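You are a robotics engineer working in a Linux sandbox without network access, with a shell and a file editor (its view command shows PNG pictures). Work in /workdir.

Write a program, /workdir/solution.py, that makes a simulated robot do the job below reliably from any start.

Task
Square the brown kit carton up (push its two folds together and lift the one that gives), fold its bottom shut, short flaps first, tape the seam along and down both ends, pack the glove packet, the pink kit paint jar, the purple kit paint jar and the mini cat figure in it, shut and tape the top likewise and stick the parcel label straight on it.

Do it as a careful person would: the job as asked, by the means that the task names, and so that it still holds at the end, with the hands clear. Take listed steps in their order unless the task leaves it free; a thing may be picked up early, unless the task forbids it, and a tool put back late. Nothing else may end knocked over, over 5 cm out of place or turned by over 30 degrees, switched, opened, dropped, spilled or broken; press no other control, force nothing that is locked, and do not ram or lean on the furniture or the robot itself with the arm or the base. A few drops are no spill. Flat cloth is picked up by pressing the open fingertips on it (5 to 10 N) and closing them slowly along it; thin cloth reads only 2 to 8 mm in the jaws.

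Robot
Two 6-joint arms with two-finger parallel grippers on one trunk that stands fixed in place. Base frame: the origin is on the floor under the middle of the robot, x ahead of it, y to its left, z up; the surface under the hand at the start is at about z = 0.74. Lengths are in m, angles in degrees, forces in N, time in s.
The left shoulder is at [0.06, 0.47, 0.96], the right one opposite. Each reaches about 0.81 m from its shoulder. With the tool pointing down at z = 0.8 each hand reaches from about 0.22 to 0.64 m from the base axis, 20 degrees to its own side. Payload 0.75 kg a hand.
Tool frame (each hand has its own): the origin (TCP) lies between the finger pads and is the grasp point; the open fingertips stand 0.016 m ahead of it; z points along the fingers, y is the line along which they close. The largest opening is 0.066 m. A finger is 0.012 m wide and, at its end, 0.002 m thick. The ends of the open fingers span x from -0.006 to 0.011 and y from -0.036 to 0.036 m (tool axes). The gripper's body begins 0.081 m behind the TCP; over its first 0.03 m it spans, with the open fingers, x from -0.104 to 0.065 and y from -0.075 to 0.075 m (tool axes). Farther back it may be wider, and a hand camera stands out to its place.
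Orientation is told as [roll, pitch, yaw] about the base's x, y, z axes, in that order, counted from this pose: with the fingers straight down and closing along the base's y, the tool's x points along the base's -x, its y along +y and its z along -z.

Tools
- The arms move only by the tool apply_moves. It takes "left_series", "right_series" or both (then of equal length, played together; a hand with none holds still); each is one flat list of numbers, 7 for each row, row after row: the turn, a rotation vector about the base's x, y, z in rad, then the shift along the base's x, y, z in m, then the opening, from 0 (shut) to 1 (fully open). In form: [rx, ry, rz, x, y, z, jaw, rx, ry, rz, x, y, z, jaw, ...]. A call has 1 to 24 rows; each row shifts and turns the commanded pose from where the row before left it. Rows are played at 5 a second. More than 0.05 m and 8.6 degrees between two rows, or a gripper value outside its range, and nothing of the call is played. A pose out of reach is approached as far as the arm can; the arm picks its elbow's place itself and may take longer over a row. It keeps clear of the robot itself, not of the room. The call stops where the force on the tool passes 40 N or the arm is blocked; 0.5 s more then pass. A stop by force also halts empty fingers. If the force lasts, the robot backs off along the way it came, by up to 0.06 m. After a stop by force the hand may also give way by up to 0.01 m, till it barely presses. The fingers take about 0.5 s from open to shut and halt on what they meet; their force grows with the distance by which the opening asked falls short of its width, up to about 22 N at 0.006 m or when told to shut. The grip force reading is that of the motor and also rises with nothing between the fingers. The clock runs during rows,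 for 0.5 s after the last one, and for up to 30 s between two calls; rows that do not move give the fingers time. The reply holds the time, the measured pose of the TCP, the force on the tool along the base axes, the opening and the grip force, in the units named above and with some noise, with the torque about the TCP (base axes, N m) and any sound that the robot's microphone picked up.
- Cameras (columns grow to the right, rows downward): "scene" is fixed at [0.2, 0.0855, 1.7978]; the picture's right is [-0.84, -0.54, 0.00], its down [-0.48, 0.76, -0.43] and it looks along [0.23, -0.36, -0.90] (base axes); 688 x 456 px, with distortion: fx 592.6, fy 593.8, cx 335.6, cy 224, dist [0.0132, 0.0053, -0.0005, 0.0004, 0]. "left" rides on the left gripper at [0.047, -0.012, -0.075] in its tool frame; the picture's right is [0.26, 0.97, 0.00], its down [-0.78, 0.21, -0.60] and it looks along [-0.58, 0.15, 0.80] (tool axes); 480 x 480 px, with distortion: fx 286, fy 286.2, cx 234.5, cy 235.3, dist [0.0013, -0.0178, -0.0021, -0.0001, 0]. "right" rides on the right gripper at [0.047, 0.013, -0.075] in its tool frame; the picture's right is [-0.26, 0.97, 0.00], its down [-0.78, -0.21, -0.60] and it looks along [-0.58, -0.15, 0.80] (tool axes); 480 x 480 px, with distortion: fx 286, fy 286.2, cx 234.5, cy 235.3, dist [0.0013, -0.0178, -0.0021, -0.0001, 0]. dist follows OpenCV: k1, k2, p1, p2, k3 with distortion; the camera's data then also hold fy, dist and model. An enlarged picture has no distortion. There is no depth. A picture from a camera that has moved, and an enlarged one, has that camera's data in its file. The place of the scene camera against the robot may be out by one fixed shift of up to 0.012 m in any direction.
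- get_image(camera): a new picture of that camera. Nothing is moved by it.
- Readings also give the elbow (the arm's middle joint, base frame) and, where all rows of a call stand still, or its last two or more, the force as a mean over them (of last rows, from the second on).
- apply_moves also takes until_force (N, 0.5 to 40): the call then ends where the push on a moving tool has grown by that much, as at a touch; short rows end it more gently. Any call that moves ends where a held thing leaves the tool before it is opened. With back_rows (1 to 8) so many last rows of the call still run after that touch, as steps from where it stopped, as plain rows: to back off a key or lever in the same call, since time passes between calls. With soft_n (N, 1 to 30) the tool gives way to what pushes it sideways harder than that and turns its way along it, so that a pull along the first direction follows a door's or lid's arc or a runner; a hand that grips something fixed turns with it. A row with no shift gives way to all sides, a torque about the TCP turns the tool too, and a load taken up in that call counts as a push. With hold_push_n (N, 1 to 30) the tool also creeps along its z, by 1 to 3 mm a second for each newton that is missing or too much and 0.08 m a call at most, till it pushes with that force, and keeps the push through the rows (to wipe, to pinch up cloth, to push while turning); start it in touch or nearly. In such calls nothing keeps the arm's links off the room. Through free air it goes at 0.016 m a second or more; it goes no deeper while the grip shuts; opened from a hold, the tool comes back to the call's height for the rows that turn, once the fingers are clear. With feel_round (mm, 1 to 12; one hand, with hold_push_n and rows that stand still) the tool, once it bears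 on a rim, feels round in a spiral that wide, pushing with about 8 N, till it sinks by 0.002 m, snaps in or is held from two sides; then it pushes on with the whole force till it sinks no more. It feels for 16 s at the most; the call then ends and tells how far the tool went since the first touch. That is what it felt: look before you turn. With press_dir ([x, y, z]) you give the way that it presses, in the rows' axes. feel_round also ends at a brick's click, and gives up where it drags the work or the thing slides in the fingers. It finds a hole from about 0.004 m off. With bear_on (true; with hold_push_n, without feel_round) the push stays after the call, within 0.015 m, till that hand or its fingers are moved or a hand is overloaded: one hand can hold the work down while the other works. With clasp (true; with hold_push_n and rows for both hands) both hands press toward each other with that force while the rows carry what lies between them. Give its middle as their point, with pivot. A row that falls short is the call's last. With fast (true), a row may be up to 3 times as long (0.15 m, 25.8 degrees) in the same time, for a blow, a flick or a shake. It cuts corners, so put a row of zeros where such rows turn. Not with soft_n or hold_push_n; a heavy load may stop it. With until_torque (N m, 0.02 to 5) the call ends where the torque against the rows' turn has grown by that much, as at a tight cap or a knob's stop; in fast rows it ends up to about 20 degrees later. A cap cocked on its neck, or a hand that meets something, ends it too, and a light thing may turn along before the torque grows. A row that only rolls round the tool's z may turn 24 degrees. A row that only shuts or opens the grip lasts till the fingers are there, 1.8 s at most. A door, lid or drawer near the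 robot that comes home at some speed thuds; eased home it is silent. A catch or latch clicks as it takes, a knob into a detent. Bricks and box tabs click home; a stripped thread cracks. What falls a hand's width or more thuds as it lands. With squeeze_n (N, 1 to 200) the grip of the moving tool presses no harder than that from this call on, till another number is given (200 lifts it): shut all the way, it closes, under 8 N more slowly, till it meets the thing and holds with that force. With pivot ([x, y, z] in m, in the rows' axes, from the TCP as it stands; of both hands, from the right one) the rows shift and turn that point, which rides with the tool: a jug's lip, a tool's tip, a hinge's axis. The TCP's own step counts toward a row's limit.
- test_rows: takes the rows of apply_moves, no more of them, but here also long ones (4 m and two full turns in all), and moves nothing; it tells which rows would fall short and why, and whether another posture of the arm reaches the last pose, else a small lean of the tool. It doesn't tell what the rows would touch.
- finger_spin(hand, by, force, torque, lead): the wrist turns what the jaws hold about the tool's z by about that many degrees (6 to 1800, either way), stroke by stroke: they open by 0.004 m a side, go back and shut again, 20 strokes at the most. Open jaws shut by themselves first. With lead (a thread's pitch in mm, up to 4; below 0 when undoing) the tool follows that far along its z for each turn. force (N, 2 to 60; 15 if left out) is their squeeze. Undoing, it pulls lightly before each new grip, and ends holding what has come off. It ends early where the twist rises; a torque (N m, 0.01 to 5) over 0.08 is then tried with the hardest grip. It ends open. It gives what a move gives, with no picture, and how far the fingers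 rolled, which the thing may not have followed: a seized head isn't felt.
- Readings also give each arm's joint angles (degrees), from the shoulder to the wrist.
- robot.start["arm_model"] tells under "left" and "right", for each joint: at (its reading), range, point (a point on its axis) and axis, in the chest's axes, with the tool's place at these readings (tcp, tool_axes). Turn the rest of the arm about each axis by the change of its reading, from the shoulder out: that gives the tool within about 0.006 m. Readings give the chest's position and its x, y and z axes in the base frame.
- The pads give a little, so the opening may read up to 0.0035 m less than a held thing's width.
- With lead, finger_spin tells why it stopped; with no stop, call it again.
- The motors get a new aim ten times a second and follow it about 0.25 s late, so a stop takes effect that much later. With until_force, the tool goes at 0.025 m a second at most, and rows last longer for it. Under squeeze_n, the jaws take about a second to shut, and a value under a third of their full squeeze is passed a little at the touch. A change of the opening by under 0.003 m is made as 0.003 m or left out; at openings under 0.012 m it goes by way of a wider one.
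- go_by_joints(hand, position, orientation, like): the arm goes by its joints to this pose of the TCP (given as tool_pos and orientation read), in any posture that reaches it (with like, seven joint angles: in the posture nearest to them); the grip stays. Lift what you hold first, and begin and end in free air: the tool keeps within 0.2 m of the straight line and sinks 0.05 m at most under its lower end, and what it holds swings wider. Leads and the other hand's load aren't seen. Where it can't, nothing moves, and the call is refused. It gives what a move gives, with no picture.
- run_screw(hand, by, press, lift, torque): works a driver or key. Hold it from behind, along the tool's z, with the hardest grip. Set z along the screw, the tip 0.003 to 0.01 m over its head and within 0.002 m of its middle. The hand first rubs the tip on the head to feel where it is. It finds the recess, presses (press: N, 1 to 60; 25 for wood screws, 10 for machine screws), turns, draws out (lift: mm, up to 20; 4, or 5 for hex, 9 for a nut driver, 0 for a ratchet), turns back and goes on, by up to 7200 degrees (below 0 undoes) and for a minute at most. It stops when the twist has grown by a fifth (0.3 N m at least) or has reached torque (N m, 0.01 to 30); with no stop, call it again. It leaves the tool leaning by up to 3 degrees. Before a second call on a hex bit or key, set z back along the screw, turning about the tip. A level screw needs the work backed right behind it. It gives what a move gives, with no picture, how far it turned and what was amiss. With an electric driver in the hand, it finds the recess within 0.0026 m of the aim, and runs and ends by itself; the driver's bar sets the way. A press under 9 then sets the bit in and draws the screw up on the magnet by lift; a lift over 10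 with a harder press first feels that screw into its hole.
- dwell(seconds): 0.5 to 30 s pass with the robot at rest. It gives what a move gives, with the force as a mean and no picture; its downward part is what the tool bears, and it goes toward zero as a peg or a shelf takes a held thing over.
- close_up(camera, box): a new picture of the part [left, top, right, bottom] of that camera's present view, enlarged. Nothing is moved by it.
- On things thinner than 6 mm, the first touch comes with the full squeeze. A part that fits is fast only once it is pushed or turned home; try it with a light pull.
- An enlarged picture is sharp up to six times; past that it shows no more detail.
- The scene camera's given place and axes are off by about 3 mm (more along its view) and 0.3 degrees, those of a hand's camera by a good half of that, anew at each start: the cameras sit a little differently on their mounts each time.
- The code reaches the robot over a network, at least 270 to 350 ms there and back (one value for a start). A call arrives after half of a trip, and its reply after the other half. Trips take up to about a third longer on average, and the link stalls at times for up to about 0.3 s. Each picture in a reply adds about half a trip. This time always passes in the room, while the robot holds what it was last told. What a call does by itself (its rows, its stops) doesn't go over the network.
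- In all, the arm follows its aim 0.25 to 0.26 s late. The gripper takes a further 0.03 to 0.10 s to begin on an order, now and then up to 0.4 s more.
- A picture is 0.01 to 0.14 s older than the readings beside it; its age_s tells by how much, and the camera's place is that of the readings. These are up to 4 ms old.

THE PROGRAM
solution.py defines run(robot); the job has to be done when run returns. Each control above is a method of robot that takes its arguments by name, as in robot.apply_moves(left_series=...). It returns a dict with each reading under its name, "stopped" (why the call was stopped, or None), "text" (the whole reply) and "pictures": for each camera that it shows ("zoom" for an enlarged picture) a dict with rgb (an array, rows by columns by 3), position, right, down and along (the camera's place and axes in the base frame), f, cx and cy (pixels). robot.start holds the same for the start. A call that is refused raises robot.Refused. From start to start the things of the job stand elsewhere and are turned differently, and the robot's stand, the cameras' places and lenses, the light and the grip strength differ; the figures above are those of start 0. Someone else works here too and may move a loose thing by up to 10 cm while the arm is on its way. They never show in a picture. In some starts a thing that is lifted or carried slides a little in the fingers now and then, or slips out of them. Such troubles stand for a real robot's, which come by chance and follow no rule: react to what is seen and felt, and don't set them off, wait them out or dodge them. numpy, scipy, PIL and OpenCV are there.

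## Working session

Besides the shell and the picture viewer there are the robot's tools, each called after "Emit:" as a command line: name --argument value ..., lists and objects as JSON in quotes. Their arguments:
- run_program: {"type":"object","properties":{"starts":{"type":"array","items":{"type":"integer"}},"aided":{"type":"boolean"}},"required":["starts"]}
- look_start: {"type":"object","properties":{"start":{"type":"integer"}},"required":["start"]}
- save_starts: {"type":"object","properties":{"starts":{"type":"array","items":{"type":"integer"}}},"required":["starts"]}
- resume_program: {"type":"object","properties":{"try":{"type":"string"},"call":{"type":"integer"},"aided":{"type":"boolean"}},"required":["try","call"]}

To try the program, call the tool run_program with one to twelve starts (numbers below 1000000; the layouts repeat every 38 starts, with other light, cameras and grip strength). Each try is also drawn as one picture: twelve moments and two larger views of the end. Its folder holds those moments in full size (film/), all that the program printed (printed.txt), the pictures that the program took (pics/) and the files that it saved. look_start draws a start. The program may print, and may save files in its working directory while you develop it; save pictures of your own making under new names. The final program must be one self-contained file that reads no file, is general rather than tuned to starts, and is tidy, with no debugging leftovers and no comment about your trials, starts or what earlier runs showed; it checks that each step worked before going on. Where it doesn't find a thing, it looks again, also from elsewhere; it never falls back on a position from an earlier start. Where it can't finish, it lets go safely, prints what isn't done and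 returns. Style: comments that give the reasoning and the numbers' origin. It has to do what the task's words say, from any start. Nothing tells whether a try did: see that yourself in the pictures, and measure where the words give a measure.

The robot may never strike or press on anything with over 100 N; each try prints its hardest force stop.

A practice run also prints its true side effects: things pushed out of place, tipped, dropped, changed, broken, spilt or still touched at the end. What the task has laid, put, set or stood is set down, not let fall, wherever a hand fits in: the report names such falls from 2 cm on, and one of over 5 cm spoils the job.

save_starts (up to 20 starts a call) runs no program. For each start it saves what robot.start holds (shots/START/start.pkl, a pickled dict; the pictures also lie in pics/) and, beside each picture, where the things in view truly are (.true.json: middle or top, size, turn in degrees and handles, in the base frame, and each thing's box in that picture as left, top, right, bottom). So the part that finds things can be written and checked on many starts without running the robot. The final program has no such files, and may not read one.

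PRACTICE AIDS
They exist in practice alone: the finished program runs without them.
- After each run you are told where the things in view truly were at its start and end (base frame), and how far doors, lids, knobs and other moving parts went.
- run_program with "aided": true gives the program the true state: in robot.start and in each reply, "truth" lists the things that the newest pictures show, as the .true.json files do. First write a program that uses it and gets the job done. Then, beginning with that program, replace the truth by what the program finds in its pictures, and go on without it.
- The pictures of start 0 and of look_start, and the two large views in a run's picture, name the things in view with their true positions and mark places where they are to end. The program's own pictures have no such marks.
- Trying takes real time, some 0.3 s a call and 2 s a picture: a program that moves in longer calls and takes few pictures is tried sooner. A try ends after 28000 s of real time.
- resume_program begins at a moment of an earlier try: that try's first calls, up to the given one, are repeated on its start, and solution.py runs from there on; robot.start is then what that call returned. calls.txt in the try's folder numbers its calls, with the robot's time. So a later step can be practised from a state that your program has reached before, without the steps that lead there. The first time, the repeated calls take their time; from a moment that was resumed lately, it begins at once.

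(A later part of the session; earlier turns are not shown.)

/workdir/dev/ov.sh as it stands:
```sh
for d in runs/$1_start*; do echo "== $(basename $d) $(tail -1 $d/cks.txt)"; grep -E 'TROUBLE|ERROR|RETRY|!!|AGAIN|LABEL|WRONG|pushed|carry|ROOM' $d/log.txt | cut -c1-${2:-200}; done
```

Emit:
run_program --starts '[220,257,255,261,262,263,264,265,266,267,268]' --aided true

```text
start 220: the program ran to its end; ended at 2493 s after 1257 calls; force stops 0; side effects: none; picture: runs/130_start220/film.png
truly, at the start (base frame, m): brown kit carton middle [0.443, -0.301, 0.742], turned -104.0 degrees; glove packet middle [0.321, 0.128, 0.753], turned -11.0 degrees; brown kit carton inside top [0.4, -0.29, 0.818], turned -104.0 degrees; kit paint jar middle [0.33, -0.113, 0.765], turned -42.0 degrees; kit paint jar middle [0.531, 0.176, 0.765], turned -106.0 degrees; mini cat figure middle [0.515, -0.133, 0.778], turned -91.0 degrees; parcel label middle [0.474, 0.006, 0.815], turned -58.0 degrees; brown kit carton back wall middle [0.405, -0.446, 0.751], turned to 178.0 degrees (shut 90.0, open 0.0); brown kit carton back bottom flap middle [0.319, -0.424, 0.751], turned to 0.0 degrees (shut 90.0, open 0.0); brown kit carton front bottom flap middle [0.357, -0.278, 0.742], turned to 0.0 degrees (shut 90.0, open 0.0); brown kit carton left bottom flap middle [0.369, -0.245, 0.748], turned to 0.0 degrees (shut 90.0, open 0.0); brown kit carton left wall middle [0.452, -0.267, 0.748], turned to 2.0 degrees (shut 90.0, open 0.0); brown kit carton right bottom flap middle [0.314, -0.459, 0.744], turned to -0.0 degrees (shut 90.0, open 0.0); brown kit carton right wall middle [0.397, -0.48, 0.744], turned to 2.0 degrees (shut 90.0, open 0.0); brown kit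 carton back top flap middle [0.491, -0.468, 0.751], turned to 0.0 degrees (shut 90.0, open 0.0); brown kit carton front top flap middle [0.529, -0.323, 0.742], turned to 0.0 degrees (shut 90.0, open 0.0)
truly, at the end (base frame, m): brown kit carton middle [0.298, -0.166, 0.792], turned 123.0 degrees; parcel label middle [0.384, -0.108, 0.845], turned -146.0 degrees; brown kit carton right wall middle [0.299, -0.027, 0.792], turned to 87.5 degrees (shut 90.0, open 0.0); brown kit carton right top flap middle [0.321, -0.058, 0.839], turned to 90.3 degrees (shut 90.0, open 0.0); label feeder middle [0.501, 0.032, 0.777], turned -60.0 degrees; brown kit carton back top flap middle [0.391, -0.097, 0.843], turned to 90.3 degrees (shut 90.0, open 0.0); brown kit carton back wall middle [0.423, -0.076, 0.792], turned to 92.5 degrees (shut 90.0, open 0.0)
truly, parts that move: brown kit carton back wall turns from 90 (shut) to 0 (open) degrees: 178 at the start, 45 to 178 on the way, 92.5 at the end; brown kit carton back bottom flap turns from 90 (shut) to 0 (open) degrees: 0 at the start, -10.7 to 90.4 on the way, 90 at the end; brown kit carton front bottom flap turns from 90 (shut) to 0 (open) degrees: 0 at the start, -1.5 to 90.5 on the way, 90 at the end; brown kit carton left bottom flap turns from 90 (shut) to 0 (open) degrees: 0 at the start, 0 to 153.4 on the way, 89.7 at the end; brown kit carton left wall turns from 90 (shut) to 0 (open) degrees: 2 at the start, 2 to 135 on the way, 87.5 at the end; brown kit carton right bottom flap turns from 90 (shut) to 0 (open) degrees: -0 at the start, -0 to 154 on the way, 89.7 at the end; brown kit carton right wall turns from 90 (shut) to 0 (open) degrees: 2 at the start, 2 to 135 on the way, 87.5 at the end; brown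 kit carton back top flap turns from 90 (shut) to 0 (open) degrees: 0 at the start, -101.7 to 90.4 on the way, 90.3 at the end

start 257: the program ran to its end; ended at 2703 s after 1386 calls; force stops 0; side effects: pk label is still touched; picture: runs/130_start257/film.png
truly, at the start (base frame, m): brown kit carton middle [0.422, -0.236, 0.742], turned -58.0 degrees; glove packet middle [0.328, 0.167, 0.753], turned -9.0 degrees; brown kit carton inside top [0.384, -0.259, 0.818], turned -58.0 degrees; kit paint jar middle [0.502, -0.039, 0.765], turned 161.0 degrees; kit paint jar middle [0.382, 0.315, 0.765], turned -118.0 degrees; mini cat figure middle [0.384, -0.018, 0.778], turned -10.0 degrees; parcel label middle [0.431, 0.119, 0.815], turned -93.0 degrees; brown kit carton left wall middle [0.404, -0.206, 0.748], turned to 2.0 degrees (shut 90.0, open 0.0); brown kit carton left bottom flap middle [0.332, -0.251, 0.748], turned to 0.0 degrees (shut 90.0, open 0.0); brown kit carton front bottom flap middle [0.347, -0.282, 0.742], turned to 0.0 degrees (shut 90.0, open 0.0); brown kit carton left top flap middle [0.476, -0.161, 0.748], turned to 0.0 degrees (shut 90.0, open 0.0); brown kit carton front top flap middle [0.498, -0.189, 0.742], turned to 0.0 degrees (shut 90.0, open 0.0); label feeder middle [0.457, 0.118, 0.777], turned -93.0 degrees; brown kit carton back wall middle [0.501, -0.363, 0.751], turned to 178.0 degrees (shut 90.0, open 0.0); brown kit carton back bottom flap middle [0.426, -0.41, 0.751], turned to 0.0 degrees (shut 90.0, open 0.0); brown kit carton back top flap middle [0.577, -0.317, 0.751], turned to 0.0 degrees (shut 90.0, open 0.0)
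truly, at the end (base frame, m): brown kit carton middle [0.291, -0.155, 0.792], turned 121.0 degrees; parcel label middle [0.266, 0.242, 0.971], turned -30.0 degrees; label feeder middle [0.46, 0.153, 0.777], turned -94.0 degrees; brown kit carton right wall middle [0.296, -0.016, 0.792], turned to 87.4 degrees (shut 90.0, open 0.0); brown kit carton right top flap middle [0.318, -0.048, 0.839], turned to 90.0 degrees (shut 90.0, open 0.0); brown kit carton back top flap middle [0.386, -0.089, 0.843], turned to 90.3 degrees (shut 90.0, open 0.0); brown kit carton back wall middle [0.419, -0.069, 0.792], turned to 92.6 degrees (shut 90.0, open 0.0)
truly, parts that move: brown kit carton left wall turns from 90 (shut) to 0 (open) degrees: 2 at the start, 2 to 135 on the way, 87.4 at the end; brown kit carton left bottom flap turns from 90 (shut) to 0 (open) degrees: 0 at the start, 0 to 158.4 on the way, 92.6 at the end; brown kit carton front bottom flap turns from 90 (shut) to 0 (open) degrees: 0 at the start, -1.3 to 90.5 on the way, 90 at the end; brown kit carton left top flap turns from 90 (shut) to 0 (open) degrees: 0 at the start, -1.5 to 150 on the way, 90.1 at the end; brown kit carton front top flap turns from 90 (shut) to 0 (open) degrees: 0 at the start, -98.6 to 90.3 on the way, 90.3 at the end; brown kit carton back wall turns from 90 (shut) to 0 (open) degrees: 178 at the start, 45 to 178 on the way, 92.6 at the end; brown kit carton back bottom flap turns from 90 (shut) to 0 (open) degrees: 0 at the start, -7.3 to 90.4 on the way, 90 at the end; brown kit carton back top flap turns from 90 (shut) to 0 (open) degrees: 0 at the start, -101.1 to 90.3 on the way, 90.3 at the end

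start 255: the program ran to its end; ended at 2129 s after 1094 calls; force stops 0; side effects: none; picture: runs/130_start255/film.png
truly, at the start (base frame, m): brown kit carton middle [0.424, -0.255, 0.742], turned -90.0 degrees; glove packet middle [0.4, 0.017, 0.753], turned 10.0 degrees; brown kit carton inside top [0.379, -0.255, 0.818], turned -90.0 degrees; kit paint jar middle [0.482, 0.177, 0.765], turned -88.0 degrees; kit paint jar middle [0.306, 0.015, 0.765], turned -105.0 degrees; mini cat figure middle [0.401, 0.197, 0.778], turned -173.0 degrees; parcel label middle [0.544, 0.045, 0.815], turned -90.0 degrees; brown kit carton left bottom flap middle [0.339, -0.22, 0.748], turned to 0.0 degrees (shut 90.0, open 0.0); brown kit carton left wall middle [0.424, -0.22, 0.748], turned to 2.0 degrees (shut 90.0, open 0.0); brown kit carton front bottom flap middle [0.335, -0.255, 0.742], turned to 0.0 degrees (shut 90.0, open 0.0); label feeder middle [0.57, 0.045, 0.777], turned -90.0 degrees; brown kit carton left top flap middle [0.509, -0.22, 0.748], turned to 0.0 degrees (shut 90.0, open 0.0); brown kit carton front top flap middle [0.513, -0.255, 0.742], turned to 0.0 degrees (shut 90.0, open 0.0); brown kit carton back bottom flap middle [0.335, -0.405, 0.751], turned to 0.0 degrees (shut 90.0, open 0.0); brown kit carton back wall middle [0.424, -0.405, 0.751], turned to 178.0 degrees (shut 90.0, open 0.0); brown kit carton back top flap middle [0.513, -0.405, 0.751], turned to 0.0 degrees (shut 90.0, open 0.0)
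truly, at the end (base frame, m): brown kit carton middle [0.307, -0.169, 0.792], turned 125.0 degrees; parcel label middle [0.391, -0.105, 0.846], turned -145.0 degrees; red tape gun middle [0.439, -0.674, 0.769], turned 11.0 degrees; brown kit carton right wall middle [0.304, -0.031, 0.792], turned to 87.5 degrees (shut 90.0, open 0.0); brown kit carton right top flap middle [0.327, -0.061, 0.839], turned to 91.0 degrees (shut 90.0, open 0.0); brown kit carton left top flap middle [0.409, -0.184, 0.838], turned to 91.1 degrees (shut 90.0, open 0.0); brown kit carton left wall middle [0.433, -0.214, 0.792], turned to 87.5 degrees (shut 90.0, open 0.0); brown kit carton front top flap middle [0.339, -0.147, 0.843], turned to 90.2 degrees (shut 90.0, open 0.0); brown kit carton back top flap middle [0.398, -0.098, 0.843], turned to 90.3 degrees (shut 90.0, open 0.0); brown kit carton back wall middle [0.429, -0.076, 0.792], turned to 92.5 degrees (shut 90.0, open 0.0); label feeder middle [0.57, 0.045, 0.777], turned -90.0 degrees
truly, parts that move: brown kit carton left bottom flap turns from 90 (shut) to 0 (open) degrees: 0 at the start, 0 to 156.5 on the way, 89.7 at the end; brown kit carton left wall turns from 90 (shut) to 0 (open) degrees: 2 at the start, 2 to 135 on the way, 87.5 at the end; brown kit carton front bottom flap turns from 90 (shut) to 0 (open) degrees: 0 at the start, -1.1 to 90.5 on the way, 90 at the end; brown kit carton left top flap turns from 90 (shut) to 0 (open) degrees: 0 at the start, -1.9 to 152.1 on the way, 91.1 at the end; brown kit carton front top flap turns from 90 (shut) to 0 (open) degrees: 0 at the start, -103.1 to 90.4 on the way, 90.2 at the end; brown kit carton back bottom flap turns from 90 (shut) to 0 (open) degrees: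 0 at the start, -6.6 to 90.4 on the way, 90 at the end; brown kit carton back wall turns from 90 (shut) to 0 (open) degrees: 178 at the start, 45 to 178 on the way, 92.5 at the end; brown kit carton back top flap turns from 90 (shut) to 0 (open) degrees: 0 at the start, -100.1 to 90.4 on the way, 90.3 at the end

start 261: the program ran to its end; ended at 672 s after 371 calls; force stops 1, the hardest at 40 N; side effects: none; picture: runs/130_start261/film.png
truly, at the start (base frame, m): brown kit carton middle [0.371, -0.231, 0.742], turned -91.0 degrees; glove packet middle [0.427, -0.017, 0.753], turned -95.0 degrees; brown kit carton inside top [0.326, -0.23, 0.818], turned -91.0 degrees; kit paint jar middle [0.592, -0.11, 0.765], turned -27.0 degrees; kit paint jar middle [0.315, 0.116, 0.765], turned -81.0 degrees; mini cat figure middle [0.393, 0.172, 0.778], turned -75.0 degrees; parcel label middle [0.544, 0.045, 0.815], turned -90.0 degrees; brown kit carton back wall middle [0.369, -0.38, 0.751], turned to 178.0 degrees (shut 90.0, open 0.0); brown kit carton back top flap middle [0.458, -0.382, 0.751], turned to 0.0 degrees (shut 90.0, open 0.0); brown kit carton back bottom flap middle [0.28, -0.379, 0.751], turned to 0.0 degrees (shut 90.0, open 0.0); brown kit carton front top flap middle [0.459, -0.232, 0.742], turned to 0.0 degrees (shut 90.0, open 0.0); brown kit carton left wall middle [0.371, -0.195, 0.748], turned to 2.0 degrees (shut 90.0, open 0.0); brown kit carton left top flap middle [0.456, -0.196, 0.748], turned to 0.0 degrees (shut 90.0, open 0.0); brown kit carton front bottom flap middle [0.282, -0.229, 0.742], turned to 0.0 degrees (shut 90.0, open 0.0); brown kit carton left bottom flap middle [0.286, -0.194, 0.748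], turned to 0.0 degrees (shut 90.0, open 0.0); label feeder middle [0.57, 0.045, 0.777], turned -90.0 degrees
truly, at the end (base frame, m): brown kit carton middle [0.281, -0.14, 0.866], turned -82.0 degrees; glove packet middle [0.588, 0.27, 0.753], turned 0.0 degrees; brown kit carton inside top [0.357, -0.129, 0.911], turned -82.0 degrees; kit paint jar middle [0.496, 0.319, 0.765], turned 112.0 degrees; kit paint jar middle [0.408, 0.322, 0.765], turned -32.0 degrees; mini cat figure middle [0.323, 0.286, 0.778], turned -29.0 degrees; parcel label middle [0.546, 0.082, 0.815], turned -92.0 degrees; brown kit carton right bottom flap middle [0.373, -0.237, 0.951], turned to 0.5 degrees (shut 90.0, open 0.0); brown kit carton right wall middle [0.374, -0.238, 0.866], turned to 91.3 degrees (shut 90.0, open 0.0); brown kit carton front bottom flap middle [0.282, -0.14, 0.955], turned to 1.2 degrees (shut 90.0, open 0.0); brown kit carton left bottom flap middle [0.342, -0.022, 0.951], turned to 8.9 degrees (shut 90.0, open 0.0); brown kit carton right top flap middle [0.373, -0.239, 0.782], turned to -1.4 degrees (shut 90.0, open 0.0); brown kit carton left wall middle [0.341, -0.016, 0.866], turned to 91.3 degrees (shut 90.0, open 0.0); brown kit carton back bottom flap middle [0.433, -0.114, 0.955], turned to -0.0 degrees (shut 90.0, open 0.0); brown kit carton front top flap middle [0.282, -0.14, 0.778], turned to 1.1 degrees (shut 90.0, open 0.0); brown kit carton back wall middle [0.433, -0.114, 0.866], turned to 88.7 degrees (shut 90.0, open 0.0)
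truly, parts that move: brown kit carton back wall turns from 90 (shut) to 0 (open) degrees: 178 at the start, 45 to 178 on the way, 88.7 at the end; brown kit carton back top flap turns from 90 (shut) to 0 (open) degrees: 0 at the start, -0.7 to 13.4 on the way, 1.4 at the end; brown kit carton back bottom flap turns from 90 (shut) to 0 (open) degrees: 0 at the start, -15.5 to 2.2 on the way, -0 at the end; brown kit carton front top flap turns from 90 (shut) to 0 (open) degrees: 0 at the start, 0 to 1.1 on the way, 1.1 at the end; brown kit carton left wall turns from 90 (shut) to 0 (open) degrees: 2 at the start, 2 to 135 on the way, 91.3 at the end; brown kit carton left top flap turns from 90 (shut) to 0 (open) degrees: 0 at the start, -7.4 to 0 on the way, -1.2 at the end; brown kit carton front bottom flap turns from 90 (shut) to 0 (open) degrees: 0 at the start, -1.3 to 1.5 on the way, 1.2 at the end; brown kit carton left bottom flap turns from 90 (shut) to 0 (open) degrees: 0 at the start, 0 to 22.6 on the way, 8.9 at the end

start 262: the program ran to its end; ended at 1954 s after 1096 calls; force stops 0; side effects: none; picture: runs/130_start262/film.png
truly, at the start (base frame, m): brown kit carton middle [0.337, -0.13, 0.742], turned -85.0 degrees; glove packet middle [0.339, 0.131, 0.753], turned -43.0 degrees; brown kit carton inside top [0.292, -0.134, 0.818], turned -85.0 degrees; kit paint jar middle [0.391, 0.276, 0.765], turned 157.0 degrees; kit paint jar middle [0.451, 0.077, 0.765], turned 100.0 degrees; mini cat figure middle [0.293, 0.23, 0.778], turned 0.0 degrees; parcel label middle [0.582, 0.225, 0.815], turned -91.0 degrees; brown kit carton left wall middle [0.334, -0.095, 0.748], turned to 2.0 degrees (shut 90.0, open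 0.0); brown kit carton left bottom flap middle [0.249, -0.102, 0.748], turned to 0.0 degrees (shut 90.0, open 0.0); brown kit carton front bottom flap middle [0.248, -0.138, 0.742], turned to 0.0 degrees (shut 90.0, open 0.0); brown kit carton left top flap middle [0.418, -0.088, 0.748], turned to 0.0 degrees (shut 90.0, open 0.0); brown kit carton front top flap middle [0.425, -0.123, 0.742], turned to 0.0 degrees (shut 90.0, open 0.0); brown kit carton back wall middle [0.349, -0.28, 0.751], turned to 178.0 degrees (shut 90.0, open 0.0); brown kit carton back bottom flap middle [0.26, -0.287, 0.751], turned to 0.0 degrees (shut 90.0, open 0.0); brown kit carton back top flap middle [0.438, -0.272, 0.751], turned to 0.0 degrees (shut 90.0, open 0.0); leaflet middle [0.697, -0.24, 0.873], turned -90.0 degrees
truly, at the end (base frame, m): brown kit carton middle [0.301, -0.166, 0.792], turned 123.0 degrees; parcel label middle [0.387, -0.103, 0.846], turned -146.0 degrees; brown kit carton left top flap middle [0.402, -0.184, 0.839], turned to 90.3 degrees (shut 90.0, open 0.0); brown kit carton front top flap middle [0.333, -0.145, 0.843], turned to 90.2 degrees (shut 90.0, open 0.0); brown kit carton left wall middle [0.425, -0.215, 0.792], turned to 87.5 degrees (shut 90.0, open 0.0); brown kit carton right wall middle [0.302, -0.028, 0.792], turned to 87.5 degrees (shut 90.0, open 0.0); brown kit carton right top flap middle [0.324, -0.059, 0.839], turned to 90.0 degrees (shut 90.0, open 0.0); brown kit carton back top flap middle [0.394, -0.097, 0.843], turned to 90.3 degrees (shut 90.0, open 0.0); red tape gun middle [0.552, -0.547, 0.769], turned -4.0 degrees; label feeder middle [0.608, 0.225, 0.777], turned -91.0 degrees; brown kit carton back wall middle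 [0.426, -0.077, 0.792], turned to 92.5 degrees (shut 90.0, open 0.0)
truly, parts that move: brown kit carton left wall turns from 90 (shut) to 0 (open) degrees: 2 at the start, 2 to 135 on the way, 87.5 at the end; brown kit carton left bottom flap turns from 90 (shut) to 0 (open) degrees: 0 at the start, 0 to 154.8 on the way, 90.5 at the end; brown kit carton front bottom flap turns from 90 (shut) to 0 (open) degrees: 0 at the start, -2.6 to 90.4 on the way, 90 at the end; brown kit carton left top flap turns from 90 (shut) to 0 (open) degrees: 0 at the start, -2.2 to 157.4 on the way, 90.3 at the end; brown kit carton front top flap turns from 90 (shut) to 0 (open) degrees: 0 at the start, -102.8 to 90.3 on the way, 90.2 at the end; brown kit carton back wall turns from 90 (shut) to 0 (open) degrees: 178 at the start, 45 to 178 on the way, 92.5 at the end; brown kit carton back bottom flap turns from 90 (shut) to 0 (open) degrees: 0 at the start, -10.3 to 90.4 on the way, 90 at the end; brown kit carton back top flap turns from 90 (shut) to 0 (open) degrees: 0 at the start, -101.4 to 90.4 on the way, 90.3 at the end

start 263: the program ran to its end; ended at 2059 s after 1088 calls; force stops 2, the hardest at 40 N; side effects: none; picture: runs/130_start263/film.png
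truly, at the start (base frame, m): brown kit carton middle [0.474, -0.105, 0.742], turned -90.0 degrees; glove packet middle [0.44, 0.348, 0.753], turned 91.0 degrees; brown kit carton inside top [0.429, -0.105, 0.818], turned -90.0 degrees; kit paint jar middle [0.566, 0.042, 0.765], turned 7.0 degrees; kit paint jar middle [0.497, 0.235, 0.765], turned 35.0 degrees; mini cat figure middle [0.352, 0.304, 0.778], turned -99.0 degrees; parcel label middle [0.594, 0.195, 0.815], turned -90.0 degrees; brown kit carton left bottom flap middle [0.389, -0.07, 0.748], turned to 0.0 degrees (shut 90.0, open 0.0); brown kit carton front bottom flap middle [0.385, -0.105, 0.742], turned to 0.0 degrees (shut 90.0, open 0.0); brown kit carton left wall middle [0.474, -0.07, 0.748], turned to 2.0 degrees (shut 90.0, open 0.0); brown kit carton back bottom flap middle [0.385, -0.255, 0.751], turned to 0.0 degrees (shut 90.0, open 0.0); brown kit carton back wall middle [0.474, -0.255, 0.751], turned to 178.0 degrees (shut 90.0, open 0.0); label feeder middle [0.62, 0.195, 0.777], turned -90.0 degrees; brown kit carton left top flap middle [0.559, -0.07, 0.748], turned to 0.0 degrees (shut 90.0, open 0.0); brown kit carton front top flap middle [0.563, -0.105, 0.742], turned to 0.0 degrees (shut 90.0, open 0.0); brown kit carton back top flap middle [0.563, -0.255, 0.751], turned to 0.0 degrees (shut 90.0, open 0.0)
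truly, at the end (base frame, m): brown kit carton middle [0.309, -0.168, 0.792], turned 126.0 degrees; parcel label middle [0.394, -0.103, 0.846], turned -145.0 degrees; brown kit carton left top flap middle [0.411, -0.181, 0.839], turned to 90.0 degrees (shut 90.0, open 0.0); brown kit carton front top flap middle [0.34, -0.146, 0.843], turned to 90.2 degrees (shut 90.0, open 0.0); brown kit carton left wall middle [0.435, -0.211, 0.792], turned to 87.4 degrees (shut 90.0, open 0.0); red tape gun middle [0.493, -0.525, 0.769], turned 12.0 degrees; brown kit carton right wall middle [0.304, -0.03, 0.792], turned to 87.4 degrees (shut 90.0, open 0.0); brown kit carton right top flap middle [0.327, -0.06, 0.839], turned to 90.2 degrees (shut 90.0, open 0.0); brown kit carton back top flap middle [0.399, -0.095, 0.843], turned to 90.3 degrees (shut 90.0, open 0.0); label feeder middle [0.62, 0.195, 0.777], turned -90.0 degrees; brown kit carton back wall middle [0.43, -0.073, 0.792], turned to 92.6 degrees (shut 90.0, open 0.0)
truly, parts that move: brown kit carton left bottom flap turns from 90 (shut) to 0 (open) degrees: 0 at the start, -0.9 to 150 on the way, 89.7 at the end; brown kit carton front bottom flap turns from 90 (shut) to 0 (open) degrees: 0 at the start, -0.3 to 90.4 on the way, 90 at the end; brown kit carton left wall turns from 90 (shut) to 0 (open) degrees: 2 at the start, 2 to 135 on the way, 87.4 at the end; brown kit carton back bottom flap turns from 90 (shut) to 0 (open) degrees: 0 at the start, -12.4 to 90.4 on the way, 90 at the end; brown kit carton back wall turns from 90 (shut) to 0 (open) degrees: 178 at the start, 45 to 178 on the way, 92.6 at the end; brown kit carton left top flap turns from 90 (shut) to 0 (open) degrees: 0 at the start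, -0.9 to 153.3 on the way, 90 at the end; brown kit carton front top flap turns from 90 (shut) to 0 (open) degrees: 0 at the start, -104.2 to 90.3 on the way, 90.2 at the end; brown kit carton back top flap turns from 90 (shut) to 0 (open) degrees: 0 at the start, -102.7 to 90.3 on the way, 90.3 at the end

start 264: the program ran to its end; ended at 2025 s after 1098 calls; force stops 0; side effects: none; picture: runs/130_start264/film.png
truly, at the start (base frame, m): brown kit carton middle [0.421, -0.123, 0.742], turned -95.0 degrees; glove packet middle [0.367, 0.214, 0.753], turned 125.0 degrees; brown kit carton inside top [0.376, -0.12, 0.818], turned -95.0 degrees; kit paint jar middle [0.462, 0.388, 0.765], turned -38.0 degrees; kit paint jar middle [0.478, 0.063, 0.765], turned -57.0 degrees; mini cat figure middle [0.366, 0.07, 0.778], turned -58.0 degrees; parcel label middle [0.649, 0.135, 0.815], turned -84.0 degrees; brown kit carton left bottom flap middle [0.339, -0.082, 0.748], turned to 0.0 degrees (shut 90.0, open 0.0); brown kit carton front bottom flap middle [0.332, -0.116, 0.742], turned to 0.0 degrees (shut 90.0, open 0.0); brown kit carton left wall middle [0.423, -0.088, 0.748], turned to 2.0 degrees (shut 90.0, open 0.0); brown kit carton back bottom flap middle [0.32, -0.266, 0.751], turned to 0.0 degrees (shut 90.0, open 0.0); brown kit carton back wall middle [0.409, -0.273, 0.751], turned to 178.0 degrees (shut 90.0, open 0.0); brown kit carton left top flap middle [0.508, -0.095, 0.748], turned to 0.0 degrees (shut 90.0, open 0.0); brown kit carton front top flap middle [0.509, -0.13, 0.742], turned to 0.0 degrees (shut 90.0, open 0.0); brown kit carton back top flap middle [0.497, -0.28, 0.751], turned to 0.0 degrees (shut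 90.0, open 0.0)
truly, at the end (base frame, m): brown kit carton middle [0.313, -0.163, 0.792], turned 124.0 degrees; parcel label middle [0.399, -0.101, 0.845], turned -146.0 degrees; brown kit carton left top flap middle [0.415, -0.178, 0.837], turned to 93.7 degrees (shut 90.0, open 0.0); brown kit carton front top flap middle [0.344, -0.141, 0.843], turned to 90.3 degrees (shut 90.0, open 0.0); brown kit carton left wall middle [0.437, -0.209, 0.792], turned to 87.4 degrees (shut 90.0, open 0.0); brown kit carton right wall middle [0.311, -0.024, 0.792], turned to 87.4 degrees (shut 90.0, open 0.0); brown kit carton right top flap middle [0.334, -0.055, 0.837], turned to 93.1 degrees (shut 90.0, open 0.0); brown kit carton back top flap middle [0.404, -0.092, 0.843], turned to 90.4 degrees (shut 90.0, open 0.0); red tape gun middle [0.569, -0.547, 0.769], turned 26.0 degrees; brown kit carton back wall middle [0.435, -0.07, 0.792], turned to 92.6 degrees (shut 90.0, open 0.0)
truly, parts that move: brown kit carton left bottom flap turns from 90 (shut) to 0 (open) degrees: 0 at the start, -0.6 to 157.8 on the way, 92.3 at the end; brown kit carton front bottom flap turns from 90 (shut) to 0 (open) degrees: 0 at the start, -3 to 90.5 on the way, 90 at the end; brown kit carton left wall turns from 90 (shut) to 0 (open) degrees: 2 at the start, 2 to 135 on the way, 87.4 at the end; brown kit carton back bottom flap turns from 90 (shut) to 0 (open) degrees: 0 at the start, -8.9 to 90.4 on the way, 90 at the end; brown kit carton back wall turns from 90 (shut) to 0 (open) degrees: 178 at the start, 45 to 178 on the way, 92.6 at the end; brown kit carton left top flap turns from 90 (shut) to 0 (open) degrees: 0 at the start, -1.3 to 155 on the way, 93.7 at the end; brown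 kit carton front top flap turns from 90 (shut) to 0 (open) degrees: 0 at the start, -103 to 90.4 on the way, 90.3 at the end; brown kit carton back top flap turns from 90 (shut) to 0 (open) degrees: 0 at the start, -100.7 to 90.4 on the way, 90.4 at the end

start 265: the program ran to its end; ended at 2377 s after 1230 calls; force stops 0; side effects: none; picture: runs/130_start265/film.png
truly, at the start (base frame, m): brown kit carton middle [0.406, -0.257, 0.742], turned -56.0 degrees; glove packet middle [0.417, 0.078, 0.753], turned -22.0 degrees; brown kit carton inside top [0.369, -0.282, 0.818], turned -56.0 degrees; kit paint jar middle [0.564, -0.084, 0.765], turned -109.0 degrees; kit paint jar middle [0.435, -0.036, 0.765], turned 28.0 degrees; mini cat figure middle [0.317, 0.328, 0.778], turned -75.0 degrees; parcel label middle [0.594, 0.123, 0.815], turned -54.0 degrees; brown kit carton left wall middle [0.386, -0.228, 0.748], turned to 2.0 degrees (shut 90.0, open 0.0); brown kit carton left bottom flap middle [0.316, -0.276, 0.748], turned to 0.0 degrees (shut 90.0, open 0.0); brown kit carton front bottom flap middle [0.332, -0.307, 0.742], turned to 0.0 degrees (shut 90.0, open 0.0); brown kit carton left top flap middle [0.456, -0.18, 0.748], turned to 0.0 degrees (shut 90.0, open 0.0); brown kit carton front top flap middle [0.479, -0.207, 0.742], turned to 0.0 degrees (shut 90.0, open 0.0); brown kit carton back wall middle [0.49, -0.381, 0.751], turned to 178.0 degrees (shut 90.0, open 0.0); brown kit carton back bottom flap middle [0.417, -0.431, 0.751], turned to 0.0 degrees (shut 90.0, open 0.0); brown kit carton back top flap middle [0.563, -0.331, 0.751], turned to 0.0 degrees (shut 90.0, open 0.0); label feeder middle [0.615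, 0.138, 0.777], turned -54.0 degrees
truly, at the end (base frame, m): brown kit carton middle [0.31, -0.158, 0.792], turned 126.0 degrees; parcel label middle [0.394, -0.092, 0.846], turned -144.0 degrees; brown kit carton left top flap middle [0.412, -0.172, 0.838], turned to 92.2 degrees (shut 90.0, open 0.0); brown kit carton front top flap middle [0.341, -0.136, 0.843], turned to 90.3 degrees (shut 90.0, open 0.0); brown kit carton left wall middle [0.435, -0.202, 0.792], turned to 87.4 degrees (shut 90.0, open 0.0); brown kit carton right top flap middle [0.328, -0.05, 0.839], turned to 90.3 degrees (shut 90.0, open 0.0); brown kit carton right wall middle [0.305, -0.02, 0.792], turned to 87.4 degrees (shut 90.0, open 0.0); brown kit carton back top flap middle [0.399, -0.086, 0.843], turned to 90.3 degrees (shut 90.0, open 0.0); red tape gun middle [0.518, -0.605, 0.769], turned 22.0 degrees; brown kit carton back wall middle [0.43, -0.064, 0.792], turned to 92.6 degrees (shut 90.0, open 0.0); label feeder middle [0.615, 0.138, 0.777], turned -54.0 degrees
truly, parts that move: brown kit carton left wall turns from 90 (shut) to 0 (open) degrees: 2 at the start, 2 to 135 on the way, 87.4 at the end; brown kit carton left bottom flap turns from 90 (shut) to 0 (open) degrees: 0 at the start, -0.2 to 156.9 on the way, 91.4 at the end; brown kit carton front bottom flap turns from 90 (shut) to 0 (open) degrees: 0 at the start, -2.1 to 90.5 on the way, 90 at the end; brown kit carton left top flap turns from 90 (shut) to 0 (open) degrees: 0 at the start, -2.4 to 152.7 on the way, 92.2 at the end; brown kit carton front top flap turns from 90 (shut) to 0 (open) degrees: 0 at the start, -102.2 to 90.4 on the way, 90.3 at the end; brown kit carton back wall turns from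 90 (shut) to 0 (open) degrees: 178 at the start, 45 to 178 on the way, 92.6 at the end; brown kit carton back bottom flap turns from 90 (shut) to 0 (open) degrees: 0 at the start, -11.5 to 90.4 on the way, 90 at the end; brown kit carton back top flap turns from 90 (shut) to 0 (open) degrees: 0 at the start, -98.3 to 90.3 on the way, 90.3 at the end

start 266: the program ran to its end; ended at 2042 s after 1126 calls; force stops 0; side effects: none; picture: runs/130_start266/film.png
truly, at the start (base frame, m): brown kit carton middle [0.394, -0.225, 0.742], turned -93.0 degrees; glove packet middle [0.366, 0.15, 0.753], turned -45.0 degrees; brown kit carton inside top [0.349, -0.222, 0.818], turned -93.0 degrees; kit paint jar middle [0.597, -0.104, 0.765], turned -164.0 degrees; kit paint jar middle [0.449, 0.024, 0.765], turned -121.0 degrees; mini cat figure middle [0.365, -0.004, 0.778], turned 121.0 degrees; parcel label middle [0.599, 0.048, 0.815], turned -102.0 degrees; brown kit carton left bottom flap middle [0.311, -0.185, 0.748], turned to 0.0 degrees (shut 90.0, open 0.0); brown kit carton left wall middle [0.396, -0.19, 0.748], turned to 2.0 degrees (shut 90.0, open 0.0); brown kit carton back top flap middle [0.474, -0.379, 0.751], turned to 0.0 degrees (shut 90.0, open 0.0); brown kit carton back wall middle [0.386, -0.374, 0.751], turned to 178.0 degrees (shut 90.0, open 0.0); label feeder middle [0.624, 0.043, 0.777], turned -102.0 degrees; brown kit carton back bottom flap middle [0.297, -0.369, 0.751], turned to 0.0 degrees (shut 90.0, open 0.0); brown kit carton left top flap middle [0.481, -0.194, 0.748], turned to 0.0 degrees (shut 90.0, open 0.0); brown kit carton front bottom flap middle [0.305, -0.22, 0.742], turned to 0.0 degrees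 (shut 90.0, open 0.0); red tape gun middle [0.413, -0.595, 0.769], turned 12.0 degrees
truly, at the end (base frame, m): brown kit carton middle [0.3, -0.169, 0.792], turned 126.0 degrees; parcel label middle [0.385, -0.101, 0.846], turned -144.0 degrees; brown kit carton left top flap middle [0.403, -0.183, 0.838], turned to 92.0 degrees (shut 90.0, open 0.0); brown kit carton front top flap middle [0.331, -0.147, 0.843], turned to 90.3 degrees (shut 90.0, open 0.0); red tape gun middle [0.412, -0.594, 0.769], turned 16.0 degrees; brown kit carton left wall middle [0.426, -0.213, 0.792], turned to 87.4 degrees (shut 90.0, open 0.0); brown kit carton right wall middle [0.296, -0.031, 0.792], turned to 87.4 degrees (shut 90.0, open 0.0); brown kit carton right top flap middle [0.319, -0.061, 0.839], turned to 90.7 degrees (shut 90.0, open 0.0); brown kit carton back top flap middle [0.39, -0.097, 0.843], turned to 90.3 degrees (shut 90.0, open 0.0); brown kit carton back wall middle [0.421, -0.075, 0.792], turned to 92.6 degrees (shut 90.0, open 0.0)
truly, parts that move: brown kit carton left bottom flap turns from 90 (shut) to 0 (open) degrees: 0 at the start, 0 to 149.3 on the way, 89.7 at the end; brown kit carton left wall turns from 90 (shut) to 0 (open) degrees: 2 at the start, 2 to 135 on the way, 87.4 at the end; brown kit carton back top flap turns from 90 (shut) to 0 (open) degrees: 0 at the start, -98 to 90.4 on the way, 90.3 at the end; brown kit carton back wall turns from 90 (shut) to 0 (open) degrees: 178 at the start, 45 to 178 on the way, 92.6 at the end; brown kit carton back bottom flap turns from 90 (shut) to 0 (open) degrees: 0 at the start, -6.4 to 90.4 on the way, 90 at the end; brown kit carton left top flap turns from 90 (shut) to 0 (open) degrees: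 0 at the start, -1.8 to 152.9 on the way, 92 at the end; brown kit carton front bottom flap turns from 90 (shut) to 0 (open) degrees: 0 at the start, -1.5 to 90.4 on the way, 90 at the end; brown kit carton front top flap turns from 90 (shut) to 0 (open) degrees: 0 at the start, -102.5 to 90.4 on the way, 90.3 at the end

start 267: the program ran to its end; ended at 1984 s after 1085 calls; force stops 0; side effects: none; picture: runs/130_start267/film.png
truly, at the start (base frame, m): glove packet middle [0.354, 0.099, 0.753], turned 71.0 degrees; brown kit carton inside top [0.45, -0.22, 0.818], turned -112.0 degrees; kit paint jar middle [0.335, -0.077, 0.765], turned -112.0 degrees; kit paint jar middle [0.38, 0.191, 0.765], turned -3.0 degrees; mini cat figure middle [0.491, 0.069, 0.778], turned 104.0 degrees; parcel label middle [0.483, 0.2, 0.815], turned -108.0 degrees; label feeder middle [0.507, 0.192, 0.777], turned -108.0 degrees; brown kit carton left bottom flap middle [0.426, -0.173, 0.748], turned to 0.0 degrees (shut 90.0, open 0.0); brown kit carton front bottom flap middle [0.409, -0.204, 0.742], turned to 0.0 degrees (shut 90.0, open 0.0); brown kit carton back bottom flap middle [0.354, -0.343, 0.751], turned to 0.0 degrees (shut 90.0, open 0.0); brown kit carton left wall middle [0.505, -0.204, 0.748], turned to 2.0 degrees (shut 90.0, open 0.0); brown kit carton back wall middle [0.437, -0.376, 0.751], turned to 178.0 degrees (shut 90.0, open 0.0); brown kit carton left top flap middle [0.584, -0.235, 0.748], turned to 0.0 degrees (shut 90.0, open 0.0); brown kit carton front top flap middle [0.575, -0.269, 0.742], turned to 0.0 degrees (shut 90.0, open 0.0); brown kit carton back top flap middle [0.52, -0.409, 0.751], turned to 0.0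 degrees (shut 90.0, open 0.0)
truly, at the end (base frame, m): brown kit carton middle [0.309, -0.169, 0.792], turned 126.0 degrees; parcel label middle [0.396, -0.104, 0.846], turned -144.0 degrees; brown kit carton left top flap middle [0.413, -0.182, 0.836], turned to 94.4 degrees (shut 90.0, open 0.0); brown kit carton front top flap middle [0.34, -0.146, 0.843], turned to 90.4 degrees (shut 90.0, open 0.0); label feeder middle [0.507, 0.192, 0.777], turned -108.0 degrees; brown kit carton left wall middle [0.436, -0.212, 0.792], turned to 88.2 degrees (shut 90.0, open 0.0); brown kit carton right wall middle [0.305, -0.031, 0.792], turned to 88.2 degrees (shut 90.0, open 0.0); brown kit carton right top flap middle [0.328, -0.062, 0.838], turned to 91.2 degrees (shut 90.0, open 0.0); brown kit carton back top flap middle [0.4, -0.097, 0.843], turned to 90.4 degrees (shut 90.0, open 0.0); red tape gun middle [0.547, -0.612, 0.769], turned 5.0 degrees; brown kit carton back wall middle [0.431, -0.075, 0.792], turned to 91.8 degrees (shut 90.0, open 0.0)
truly, parts that move: brown kit carton left bottom flap turns from 90 (shut) to 0 (open) degrees: 0 at the start, 0 to 150.2 on the way, 89.7 at the end; brown kit carton front bottom flap turns from 90 (shut) to 0 (open) degrees: 0 at the start, -0.5 to 90.5 on the way, 90 at the end; brown kit carton back bottom flap turns from 90 (shut) to 0 (open) degrees: 0 at the start, -9.6 to 90.4 on the way, 90 at the end; brown kit carton left wall turns from 90 (shut) to 0 (open) degrees: 2 at the start, 2 to 135 on the way, 88.2 at the end; brown kit carton back wall turns from 90 (shut) to 0 (open) degrees: 178 at the start, 45 to 178 on the way, 91.8 at the end; brown kit carton left top flap turns from 90 (shut) to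 0 (open) degrees: 0 at the start, -1.6 to 156.4 on the way, 94.4 at the end; brown kit carton front top flap turns from 90 (shut) to 0 (open) degrees: 0 at the start, -98.1 to 90.5 on the way, 90.4 at the end; brown kit carton back top flap turns from 90 (shut) to 0 (open) degrees: 0 at the start, -100.6 to 90.5 on the way, 90.4 at the end

start 268: the program ran to its end; ended at 1935 s after 1046 calls; force stops 0; side effects: none; picture: runs/130_start268/film.png
truly, at the start (base frame, m): brown kit carton middle [0.441, -0.138, 0.742], turned -67.0 degrees; glove packet middle [0.371, 0.073, 0.753], turned -167.0 degrees; brown kit carton inside top [0.4, -0.156, 0.818], turned -67.0 degrees; kit paint jar middle [0.451, 0.357, 0.765], turned 67.0 degrees; kit paint jar middle [0.526, 0.165, 0.765], turned 108.0 degrees; mini cat figure middle [0.541, 0.087, 0.778], turned 166.0 degrees; parcel label middle [0.653, 0.187, 0.815], turned -104.0 degrees; brown kit carton left bottom flap middle [0.349, -0.139, 0.748], turned to 0.0 degrees (shut 90.0, open 0.0); brown kit carton front bottom flap middle [0.359, -0.173, 0.742], turned to 0.0 degrees (shut 90.0, open 0.0); brown kit carton left wall middle [0.427, -0.106, 0.748], turned to 2.0 degrees (shut 90.0, open 0.0); brown kit carton back bottom flap middle [0.418, -0.311, 0.751], turned to 0.0 degrees (shut 90.0, open 0.0); brown kit carton back wall middle [0.5, -0.276, 0.751], turned to 178.0 degrees (shut 90.0, open 0.0); brown kit carton left top flap middle [0.505, -0.072, 0.748], turned to 0.0 degrees (shut 90.0, open 0.0); brown kit carton front top flap middle [0.523, -0.103, 0.742], turned to 0.0 degrees (shut 90.0, open 0.0); brown kit carton back top flap middle [0.582, -0.241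, 0.751], turned to 0.0 degrees (shut 90.0, open 0.0)
truly, at the end (base frame, m): brown kit carton middle [0.31, -0.167, 0.792], turned 127.0 degrees; parcel label middle [0.394, -0.099, 0.846], turned -143.0 degrees; brown kit carton left top flap middle [0.412, -0.179, 0.837], turned to 93.0 degrees (shut 90.0, open 0.0); brown kit carton front top flap middle [0.34, -0.145, 0.843], turned to 90.3 degrees (shut 90.0, open 0.0); brown kit carton left wall middle [0.436, -0.209, 0.792], turned to 87.4 degrees (shut 90.0, open 0.0); red tape gun middle [0.489, -0.55, 0.769], turned 10.0 degrees; brown kit carton right wall middle [0.302, -0.029, 0.792], turned to 87.4 degrees (shut 90.0, open 0.0); brown kit carton right top flap middle [0.326, -0.059, 0.839], turned to 90.3 degrees (shut 90.0, open 0.0); brown kit carton back top flap middle [0.398, -0.093, 0.843], turned to 90.3 degrees (shut 90.0, open 0.0); brown kit carton back wall middle [0.429, -0.071, 0.792], turned to 92.6 degrees (shut 90.0, open 0.0)
truly, parts that move: brown kit carton left bottom flap turns from 90 (shut) to 0 (open) degrees: 0 at the start, 0 to 154.2 on the way, 89.7 at the end; brown kit carton front bottom flap turns from 90 (shut) to 0 (open) degrees: 0 at the start, -0.8 to 90.4 on the way, 90 at the end; brown kit carton left wall turns from 90 (shut) to 0 (open) degrees: 2 at the start, 2 to 135 on the way, 87.4 at the end; brown kit carton back bottom flap turns from 90 (shut) to 0 (open) degrees: 0 at the start, -7.5 to 90.4 on the way, 90 at the end; brown kit carton back wall turns from 90 (shut) to 0 (open) degrees: 178 at the start, 45 to 178 on the way, 92.6 at the end; brown kit carton left top flap turns from 90 (shut) to 0 (open) degrees: 0 at the start, -0.9 to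 154.6 on the way, 93 at the end; brown kit carton front top flap turns from 90 (shut) to 0 (open) degrees: 0 at the start, -102.2 to 90.4 on the way, 90.3 at the end; brown kit carton back top flap turns from 90 (shut) to 0 (open) degrees: 0 at the start, -100.3 to 90.4 on the way, 90.3 at the end
```

```bash
cd /workdir && sh dev/ov.sh 130 220 && cat runs/130_start*/hand.txt | awk '{print}' | head -100
```

```text
== 130_start220 put_back 1257 2492
42 ROOM (0.19, 0)
63 AGAIN glove packet [406, 180, 753] [0, 1, 0]
63 carry left glov False [340, 306, 753] lean 0
141 AGAIN cat figure [302, 0, 778] [2, -1, 1]
141 carry left cat  False [532, 294, 778] lean 0
176 AGAIN label feeder [474, 9, 815] [0, 3, 0]
214 pushed [2, 19, 0] -2
1206 AGAIN label feeder [393, 179, 815] [2, 2, 0]
1239 LABEL ([-3, -26, 1], 1, 0)
1257 pushed [7, 5, 0] -2
== 130_start255 put_back 1094 2127
52 AGAIN cat figure [399, 194, 778] [-2, -3, -7]
598 carry left pink False [362, -27, 768] lean 8
705 AGAIN cat figure [401, 194, 778] [1, -5, -7]
705 carry left cat  False [315, -33, 781] lean 8
1094 LABEL ([1, -29, 2], 0, 0)
== 130_start257 seal_top 1291 2503
55 AGAIN cat figure [383, -14, 778] [-1, 4, -5]
56 ROOM (0.035, 0)
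130 AGAIN label feeder [431, 120, 815] [0, 1, 0]
152 pushed [-2, 1, 0] -1
176 !!  ["left  out of reach: row 2 (row 2: the arm would meet the robot's body; short by 0.005 m and 0.0 degrees)"] square_up>insist>bring_flat>slide>lower
195 !!  ["left  out of reach: row 1 (row 1: the arm would meet the robot's body; short by 0.004 m and 0.0 degrees)"] square_up>insist>bring_flat>slide>lower
1170 RETRY Trying again, as the tape does not stick to the seam. step>tape>tape>tape_seam
TROUBLE take_label Trouble('the label feeder is not to be seen') take_label>check_place>check_place>find_again>find_again 
== 130_start261 square_up 296 523
41 ROOM (0.035, 0)
58 AGAIN cat figure [397, 168, 778] [0, -3, 0]
58 carry left cat  False [328, 282, 778] lean 0
199 pushed [-2, 1, 0] -2
317 !!  row 2 (left ) at 40 N  shut_bottom>insist>begin_bottom>fold>bend>trace
353 RETRY Trying again, as the left hand has no room. begin_bottom>fold_short>fold>plan_stroke>best>best
363 RETRY Trying again, as the left hand has no room. begin_bottom>fold_short>fold>plan_stroke>best>best
TROUBLE shut_bottom Trouble('a short bottom flap does not stay shut') shut_bottom>insist 
== 130_start262 put_back 1096 1953
443 RETRY Trying again, as the tape does not stick to the end of the carton. step>tape>tape>tape_up
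534 !!  row 17 (right ): the held thing left the tool seal>tape_end>insist>return_gun>travel
535 RETRY Trying again, as the tape gun has slipped out of the fingers. step>return_gun>check_gun
550 AGAIN tape gun [547, -656, 769] [-1, -1, 1]
710 AGAIN cat figure [296, 234, 778] [1, -2, 0]
710 carry left cat  False [315, -31, 781] lean 8
1096 LABEL ([2, -30, 3], 1, 0)
== 130_start263 put_back 1088 2058
140 !!  row 3 (left ) at 40 N  shut_bottom>insist>begin_bottom>fold>bend>trace
156 !!  row 2 (left ) at 40 N  shut_bottom>insist>begin_bottom>fold_short>fold>bend>trace
686 AGAIN cat figure [350, 306, 778] [3, -2, -7]
686 carry left cat  False [335, -33, 781] lean 8
1088 LABEL ([0, -30, 3], -1, 0)
== 130_start264 put_back 1098 2023
55 AGAIN cat figure [371, 68, 778] [2, -1, -2]
55 carry left cat  False [388, 438, 778] lean 0
80 AGAIN cat figure [370, 68, 778] [2, -1, -2]
80 carry left cat  False [388, 438, 778] lean 0
94 AGAIN cat figure [371, 68, 778] [2, -1, -2]
94 carry left cat  False [388, 438, 778] lean 8
639 AGAIN glove packet [443, 197, 753] [2, 0, 0]
639 carry left glov False [346, -82, 766] lean 8
1098 LABEL ([-1, -29, 2], 0, 0)
== 130_start265 put_back 1230 2375
132 !!  ["left  out of reach: row 2 (row 2: the arm would meet the robot's body; short by 0.005 m and 0.0 degrees)"] square_up>insist>bring_flat>slide>lower
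795 AGAIN cat figure [316, 324, 778] [1, -4, 0]
795 carry left cat  False [315, -33, 781] lean 8
1230 LABEL ([2, -31, 2], 0, 0)
== 130_start266 put_back 1126 2041
99 AGAIN cat figure [366, -2, 778] [0, -3, -1]
99 carry left cat  False [532, 294, 778] lean 0
711 !!  row 3 (left ): the held thing left the tool fill>pack>carry>pick>shift
729 AGAIN cat figure [543, 275, 756] [1, -2, 0]
729 carry left cat  False [317, -33, 781] lean 0
1126 LABEL ([3, -32, 3], 1, 0)
== 130_start267 put_back 1085 1982
680 AGAIN purple jar [397, 288, 765] [4, -3]
680 carry left purp False [275, -25, 768] lean 8
1085 LABEL ([-1, -31, 3], 0, 0)
== 130_start268 put_back 1046 1935
576 carry left glov False [337, -80, 766] lean 8
792 !!  row 5 (right ): the held thing left the tool seal>tape_end>insist>tape>travel
793 RETRY Trying again, as the tape gun has slipped out of the fingers. step>tape>tape>check_gun
809 AGAIN tape gun [540, -554, 769] [-2, 0, 2]
1046 LABEL ([1, -32, 2], 0, 0)
230 r square_up True 0.90 0.50 None
354 l shut_bott True 0.79 1.58 ([2, 0], 0.3, [-2, 4, 1, 0])
446 r seal True 0.92 1.24 ([-1, 3], 0.4, [8, 0, 0, -3])
679 r swivel True 0.94 0.43 None
918 r shut_top True 0.93 1.46 ([-1, 2], 0.6, [0, 0, -2, 0])
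1072 l place_box True 0.78 0.71 None
1190 r tape_end True 0.88 0.61 ([-2, 0], 0.1, [3, 0, 0, 0])
113 r square_up True 0.91 0.59 ([1, 3], 0.2, 0)
223 l shut_bott True 0.79 1.64 ([-1, -3], 0.2, [-4, 1, -2, 1])
308 r seal True 0.91 1.24 ([0, 0], -0.1, [7, 4, -1, -2])
520 r swivel True 0.92 0.40 ([0, 0], -0.3, [7, 4, 0, 0])
580 l place_box True 0.98 1.65 ([0, -1], 0.1, [1, 2, 5, -1])
855 r seal True 0.88 1.39 ([0, -1], 0.0, [3, 4, 0, 0])
965 l place_box True 0.79 0.93 ([0, -1], -0.3, [4, 4, 0, 0])
1093 r stick_lab True 0.82 0.62 ([1, -1], 0.1, [4, 4, 0, 0])
168 r square_up True 0.92 0.61 None
356 r shut_bott True 0.96 1.10 ([0, 2], -0.2, [8, 2, 0, 0])
551 r place_box False 0.91 0.34 ([0, 2], 0.6, [10, 0, 0, 0])
736 r place_box True 1.03 1.39 ([0, 3], -0.1, [1, -1, 1, -2])
948 l seal True 0.76 1.42 ([1, 1], -0.1, [5, 0, 0, -4])
1069 r place_box True 0.85 0.51 None
1290 l tape_end True 0.78 0.93 ([1, 1], -0.0, [5, 0, 0, 0])
215 r square_up True 0.91 0.55 ([2, 3], -0.2, 0)
369 r shut_bott True 0.80 1.34 ([1, 3], 0.1, [61, 0, 1, 0])
157 r square_up True 0.94 0.85 ([1, 0], -0.8, 0)
389 r place_box True 0.83 0.46 ([-2, -1], -0.2, [8, 4, 0, 0])
606 r flip True 0.91 1.43 ([-1, 0], -0.1, [0, 2, 2, -1])
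748 l place_box True 0.80 1.62 ([0, -1], -0.3, [-1, 2, -1, -1])
940 r tape_end True 0.88 0.55 ([-2, -1], 1.0, [4, 4, 0, 0])
986 l place_box True 0.78 0.85 ([0, -1], 0.1, [5, 3, 0, 0])
222 r shut_bott True 0.92 1.26 ([2, 0], -0.3, [10, 3, 3, -1])
404 r place_box True 0.92 0.60 ([0, 0], 0.3, [8, 6, 0, 0])
522 l flip True 0.79 1.43 ([1, -1], 0.2, [0, 1, -2, 3])
723 r place_box True 0.92 1.43 ([0, 1], -0.1, [2, 1, -1, -1])
912 l tape_end True 0.76 0.91 ([2, -1], 0.2, [4, 2, 0, 0])
959 r place_box True 0.90 0.64 ([-1, 0], 0.3, [4, 3, 0, 0])
1087 l stick_lab True 0.66 0.91 ([1, -1], -0.2, [4, 3, 0, 0])
297 r place_box True 0.89 1.48 ([2, 2], 0.0, [8, 6, 3, -2])
556 r swivel True 0.95 0.39 ([-1, 2], -0.1, [12, 2, 0, 0])
614 l place_box True 0.94 1.45 ([2, 0], -0.5, [0, 2, 0, -2])
846 r seal True 0.88 1.35 ([-1, 0], -0.0, [2, 1, 1, -2])
970 l place_box True 0.78 0.90 ([1, 0], -0.5, [3, 0, 0, 0])
1097 r stick_lab True 0.80 0.62 ([0, 0], 0.3, [3, 0, 0, 0])
184 r square_up True 0.91 0.60 ([1, 3], 0.0, 0)
318 l shut_bott True 0.80 1.72 ([2, -3], 0.1, [7, 1, 0, 0])
455 r tape_end True 0.92 0.55 ([0, 0], -0.0, [7, 4, 0, 0])
614 r flip True 0.91 1.57 ([1, 3], -0.3, [0, 2, 3, -1])
838 l place_box True 0.80 1.79 ([1, -2], 0.3, [-1, 3, 0, -1])
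1030 r tape_end True 0.88 0.61 ([-1, -1], 0.4, [2, 2, 0, 0])
1080 l place_box True 0.77 0.94 ([1, -3], -0.3, [4, 0, 0, 0])
1229 r stick_lab True 0.81 0.63 ([0, 0], 1.0, [4, 0, 0, 0])
196 r square_up True 0.90 0.46 ([-3, 3], 1.0, 0)
325 l shut_bott True 0.80 1.61 ([1, -3], 0.0, [10, 3, 0, 0])
456 r tape_end True 0.92 0.51 ([2, 0], -0.1, [9, 4, 0, 0])
614 r flip True 0.92 1.46 ([3, 3], -0.3, [0, 2, 2, -1])
785 l place_box True 0.81 1.67 ([1, -1], 0.3, [-1, 4, -1, -2])
971 r tape_end True 0.89 0.61 ([2, -1], 0.1, [2, 4, 0, 0])
1019 l place_box True 0.78 0.88 ([1, -1], 0.5, [3, 3, 0, 0])
256 r place_box True 0.89 1.65 ([-1, -1], 0.2, [11, 6, 0, 0])
444 r place_box True 0.92 0.57 ([-1, -1], 0.2, [11, 6, 0, 0])
615 r place_box True 1.05 1.48 ([-1, 0], -0.0, [2, 0, 0, -2])
840 l seal True 0.73 1.38 ([2, -2], 0.0, [0, 4, 1, 0])
955 r place_box True 0.90 0.55 ([-1, -2], 0.1, [3, -1, 0, 0])
1084 l stick_lab True 0.64 0.92 ([2, -2], -0.4, [3, -1, 0, 0])
213 r shut_bott True 0.90 1.22 ([1, 0], -0.3, [1, 1, 2, -1])
412 r place_box True 0.92 0.53 ([1, 0], -0.4, [11, 5, 0, 0])
572 r place_box True 1.03 1.39 ([1, 1], 0.1, [2, 0, -1, -1])
777 l seal True 0.76 1.45 ([1, 0], -0.3, [2, 5, 0, 1])
907 r place_box True 0.86 0.52 ([0, 0], -0.1, [4, 1, 0, 0])
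1020 l tape_end True 0.79 0.89 ([1, -1], 0.1, [4, 1, 0, 0])
```

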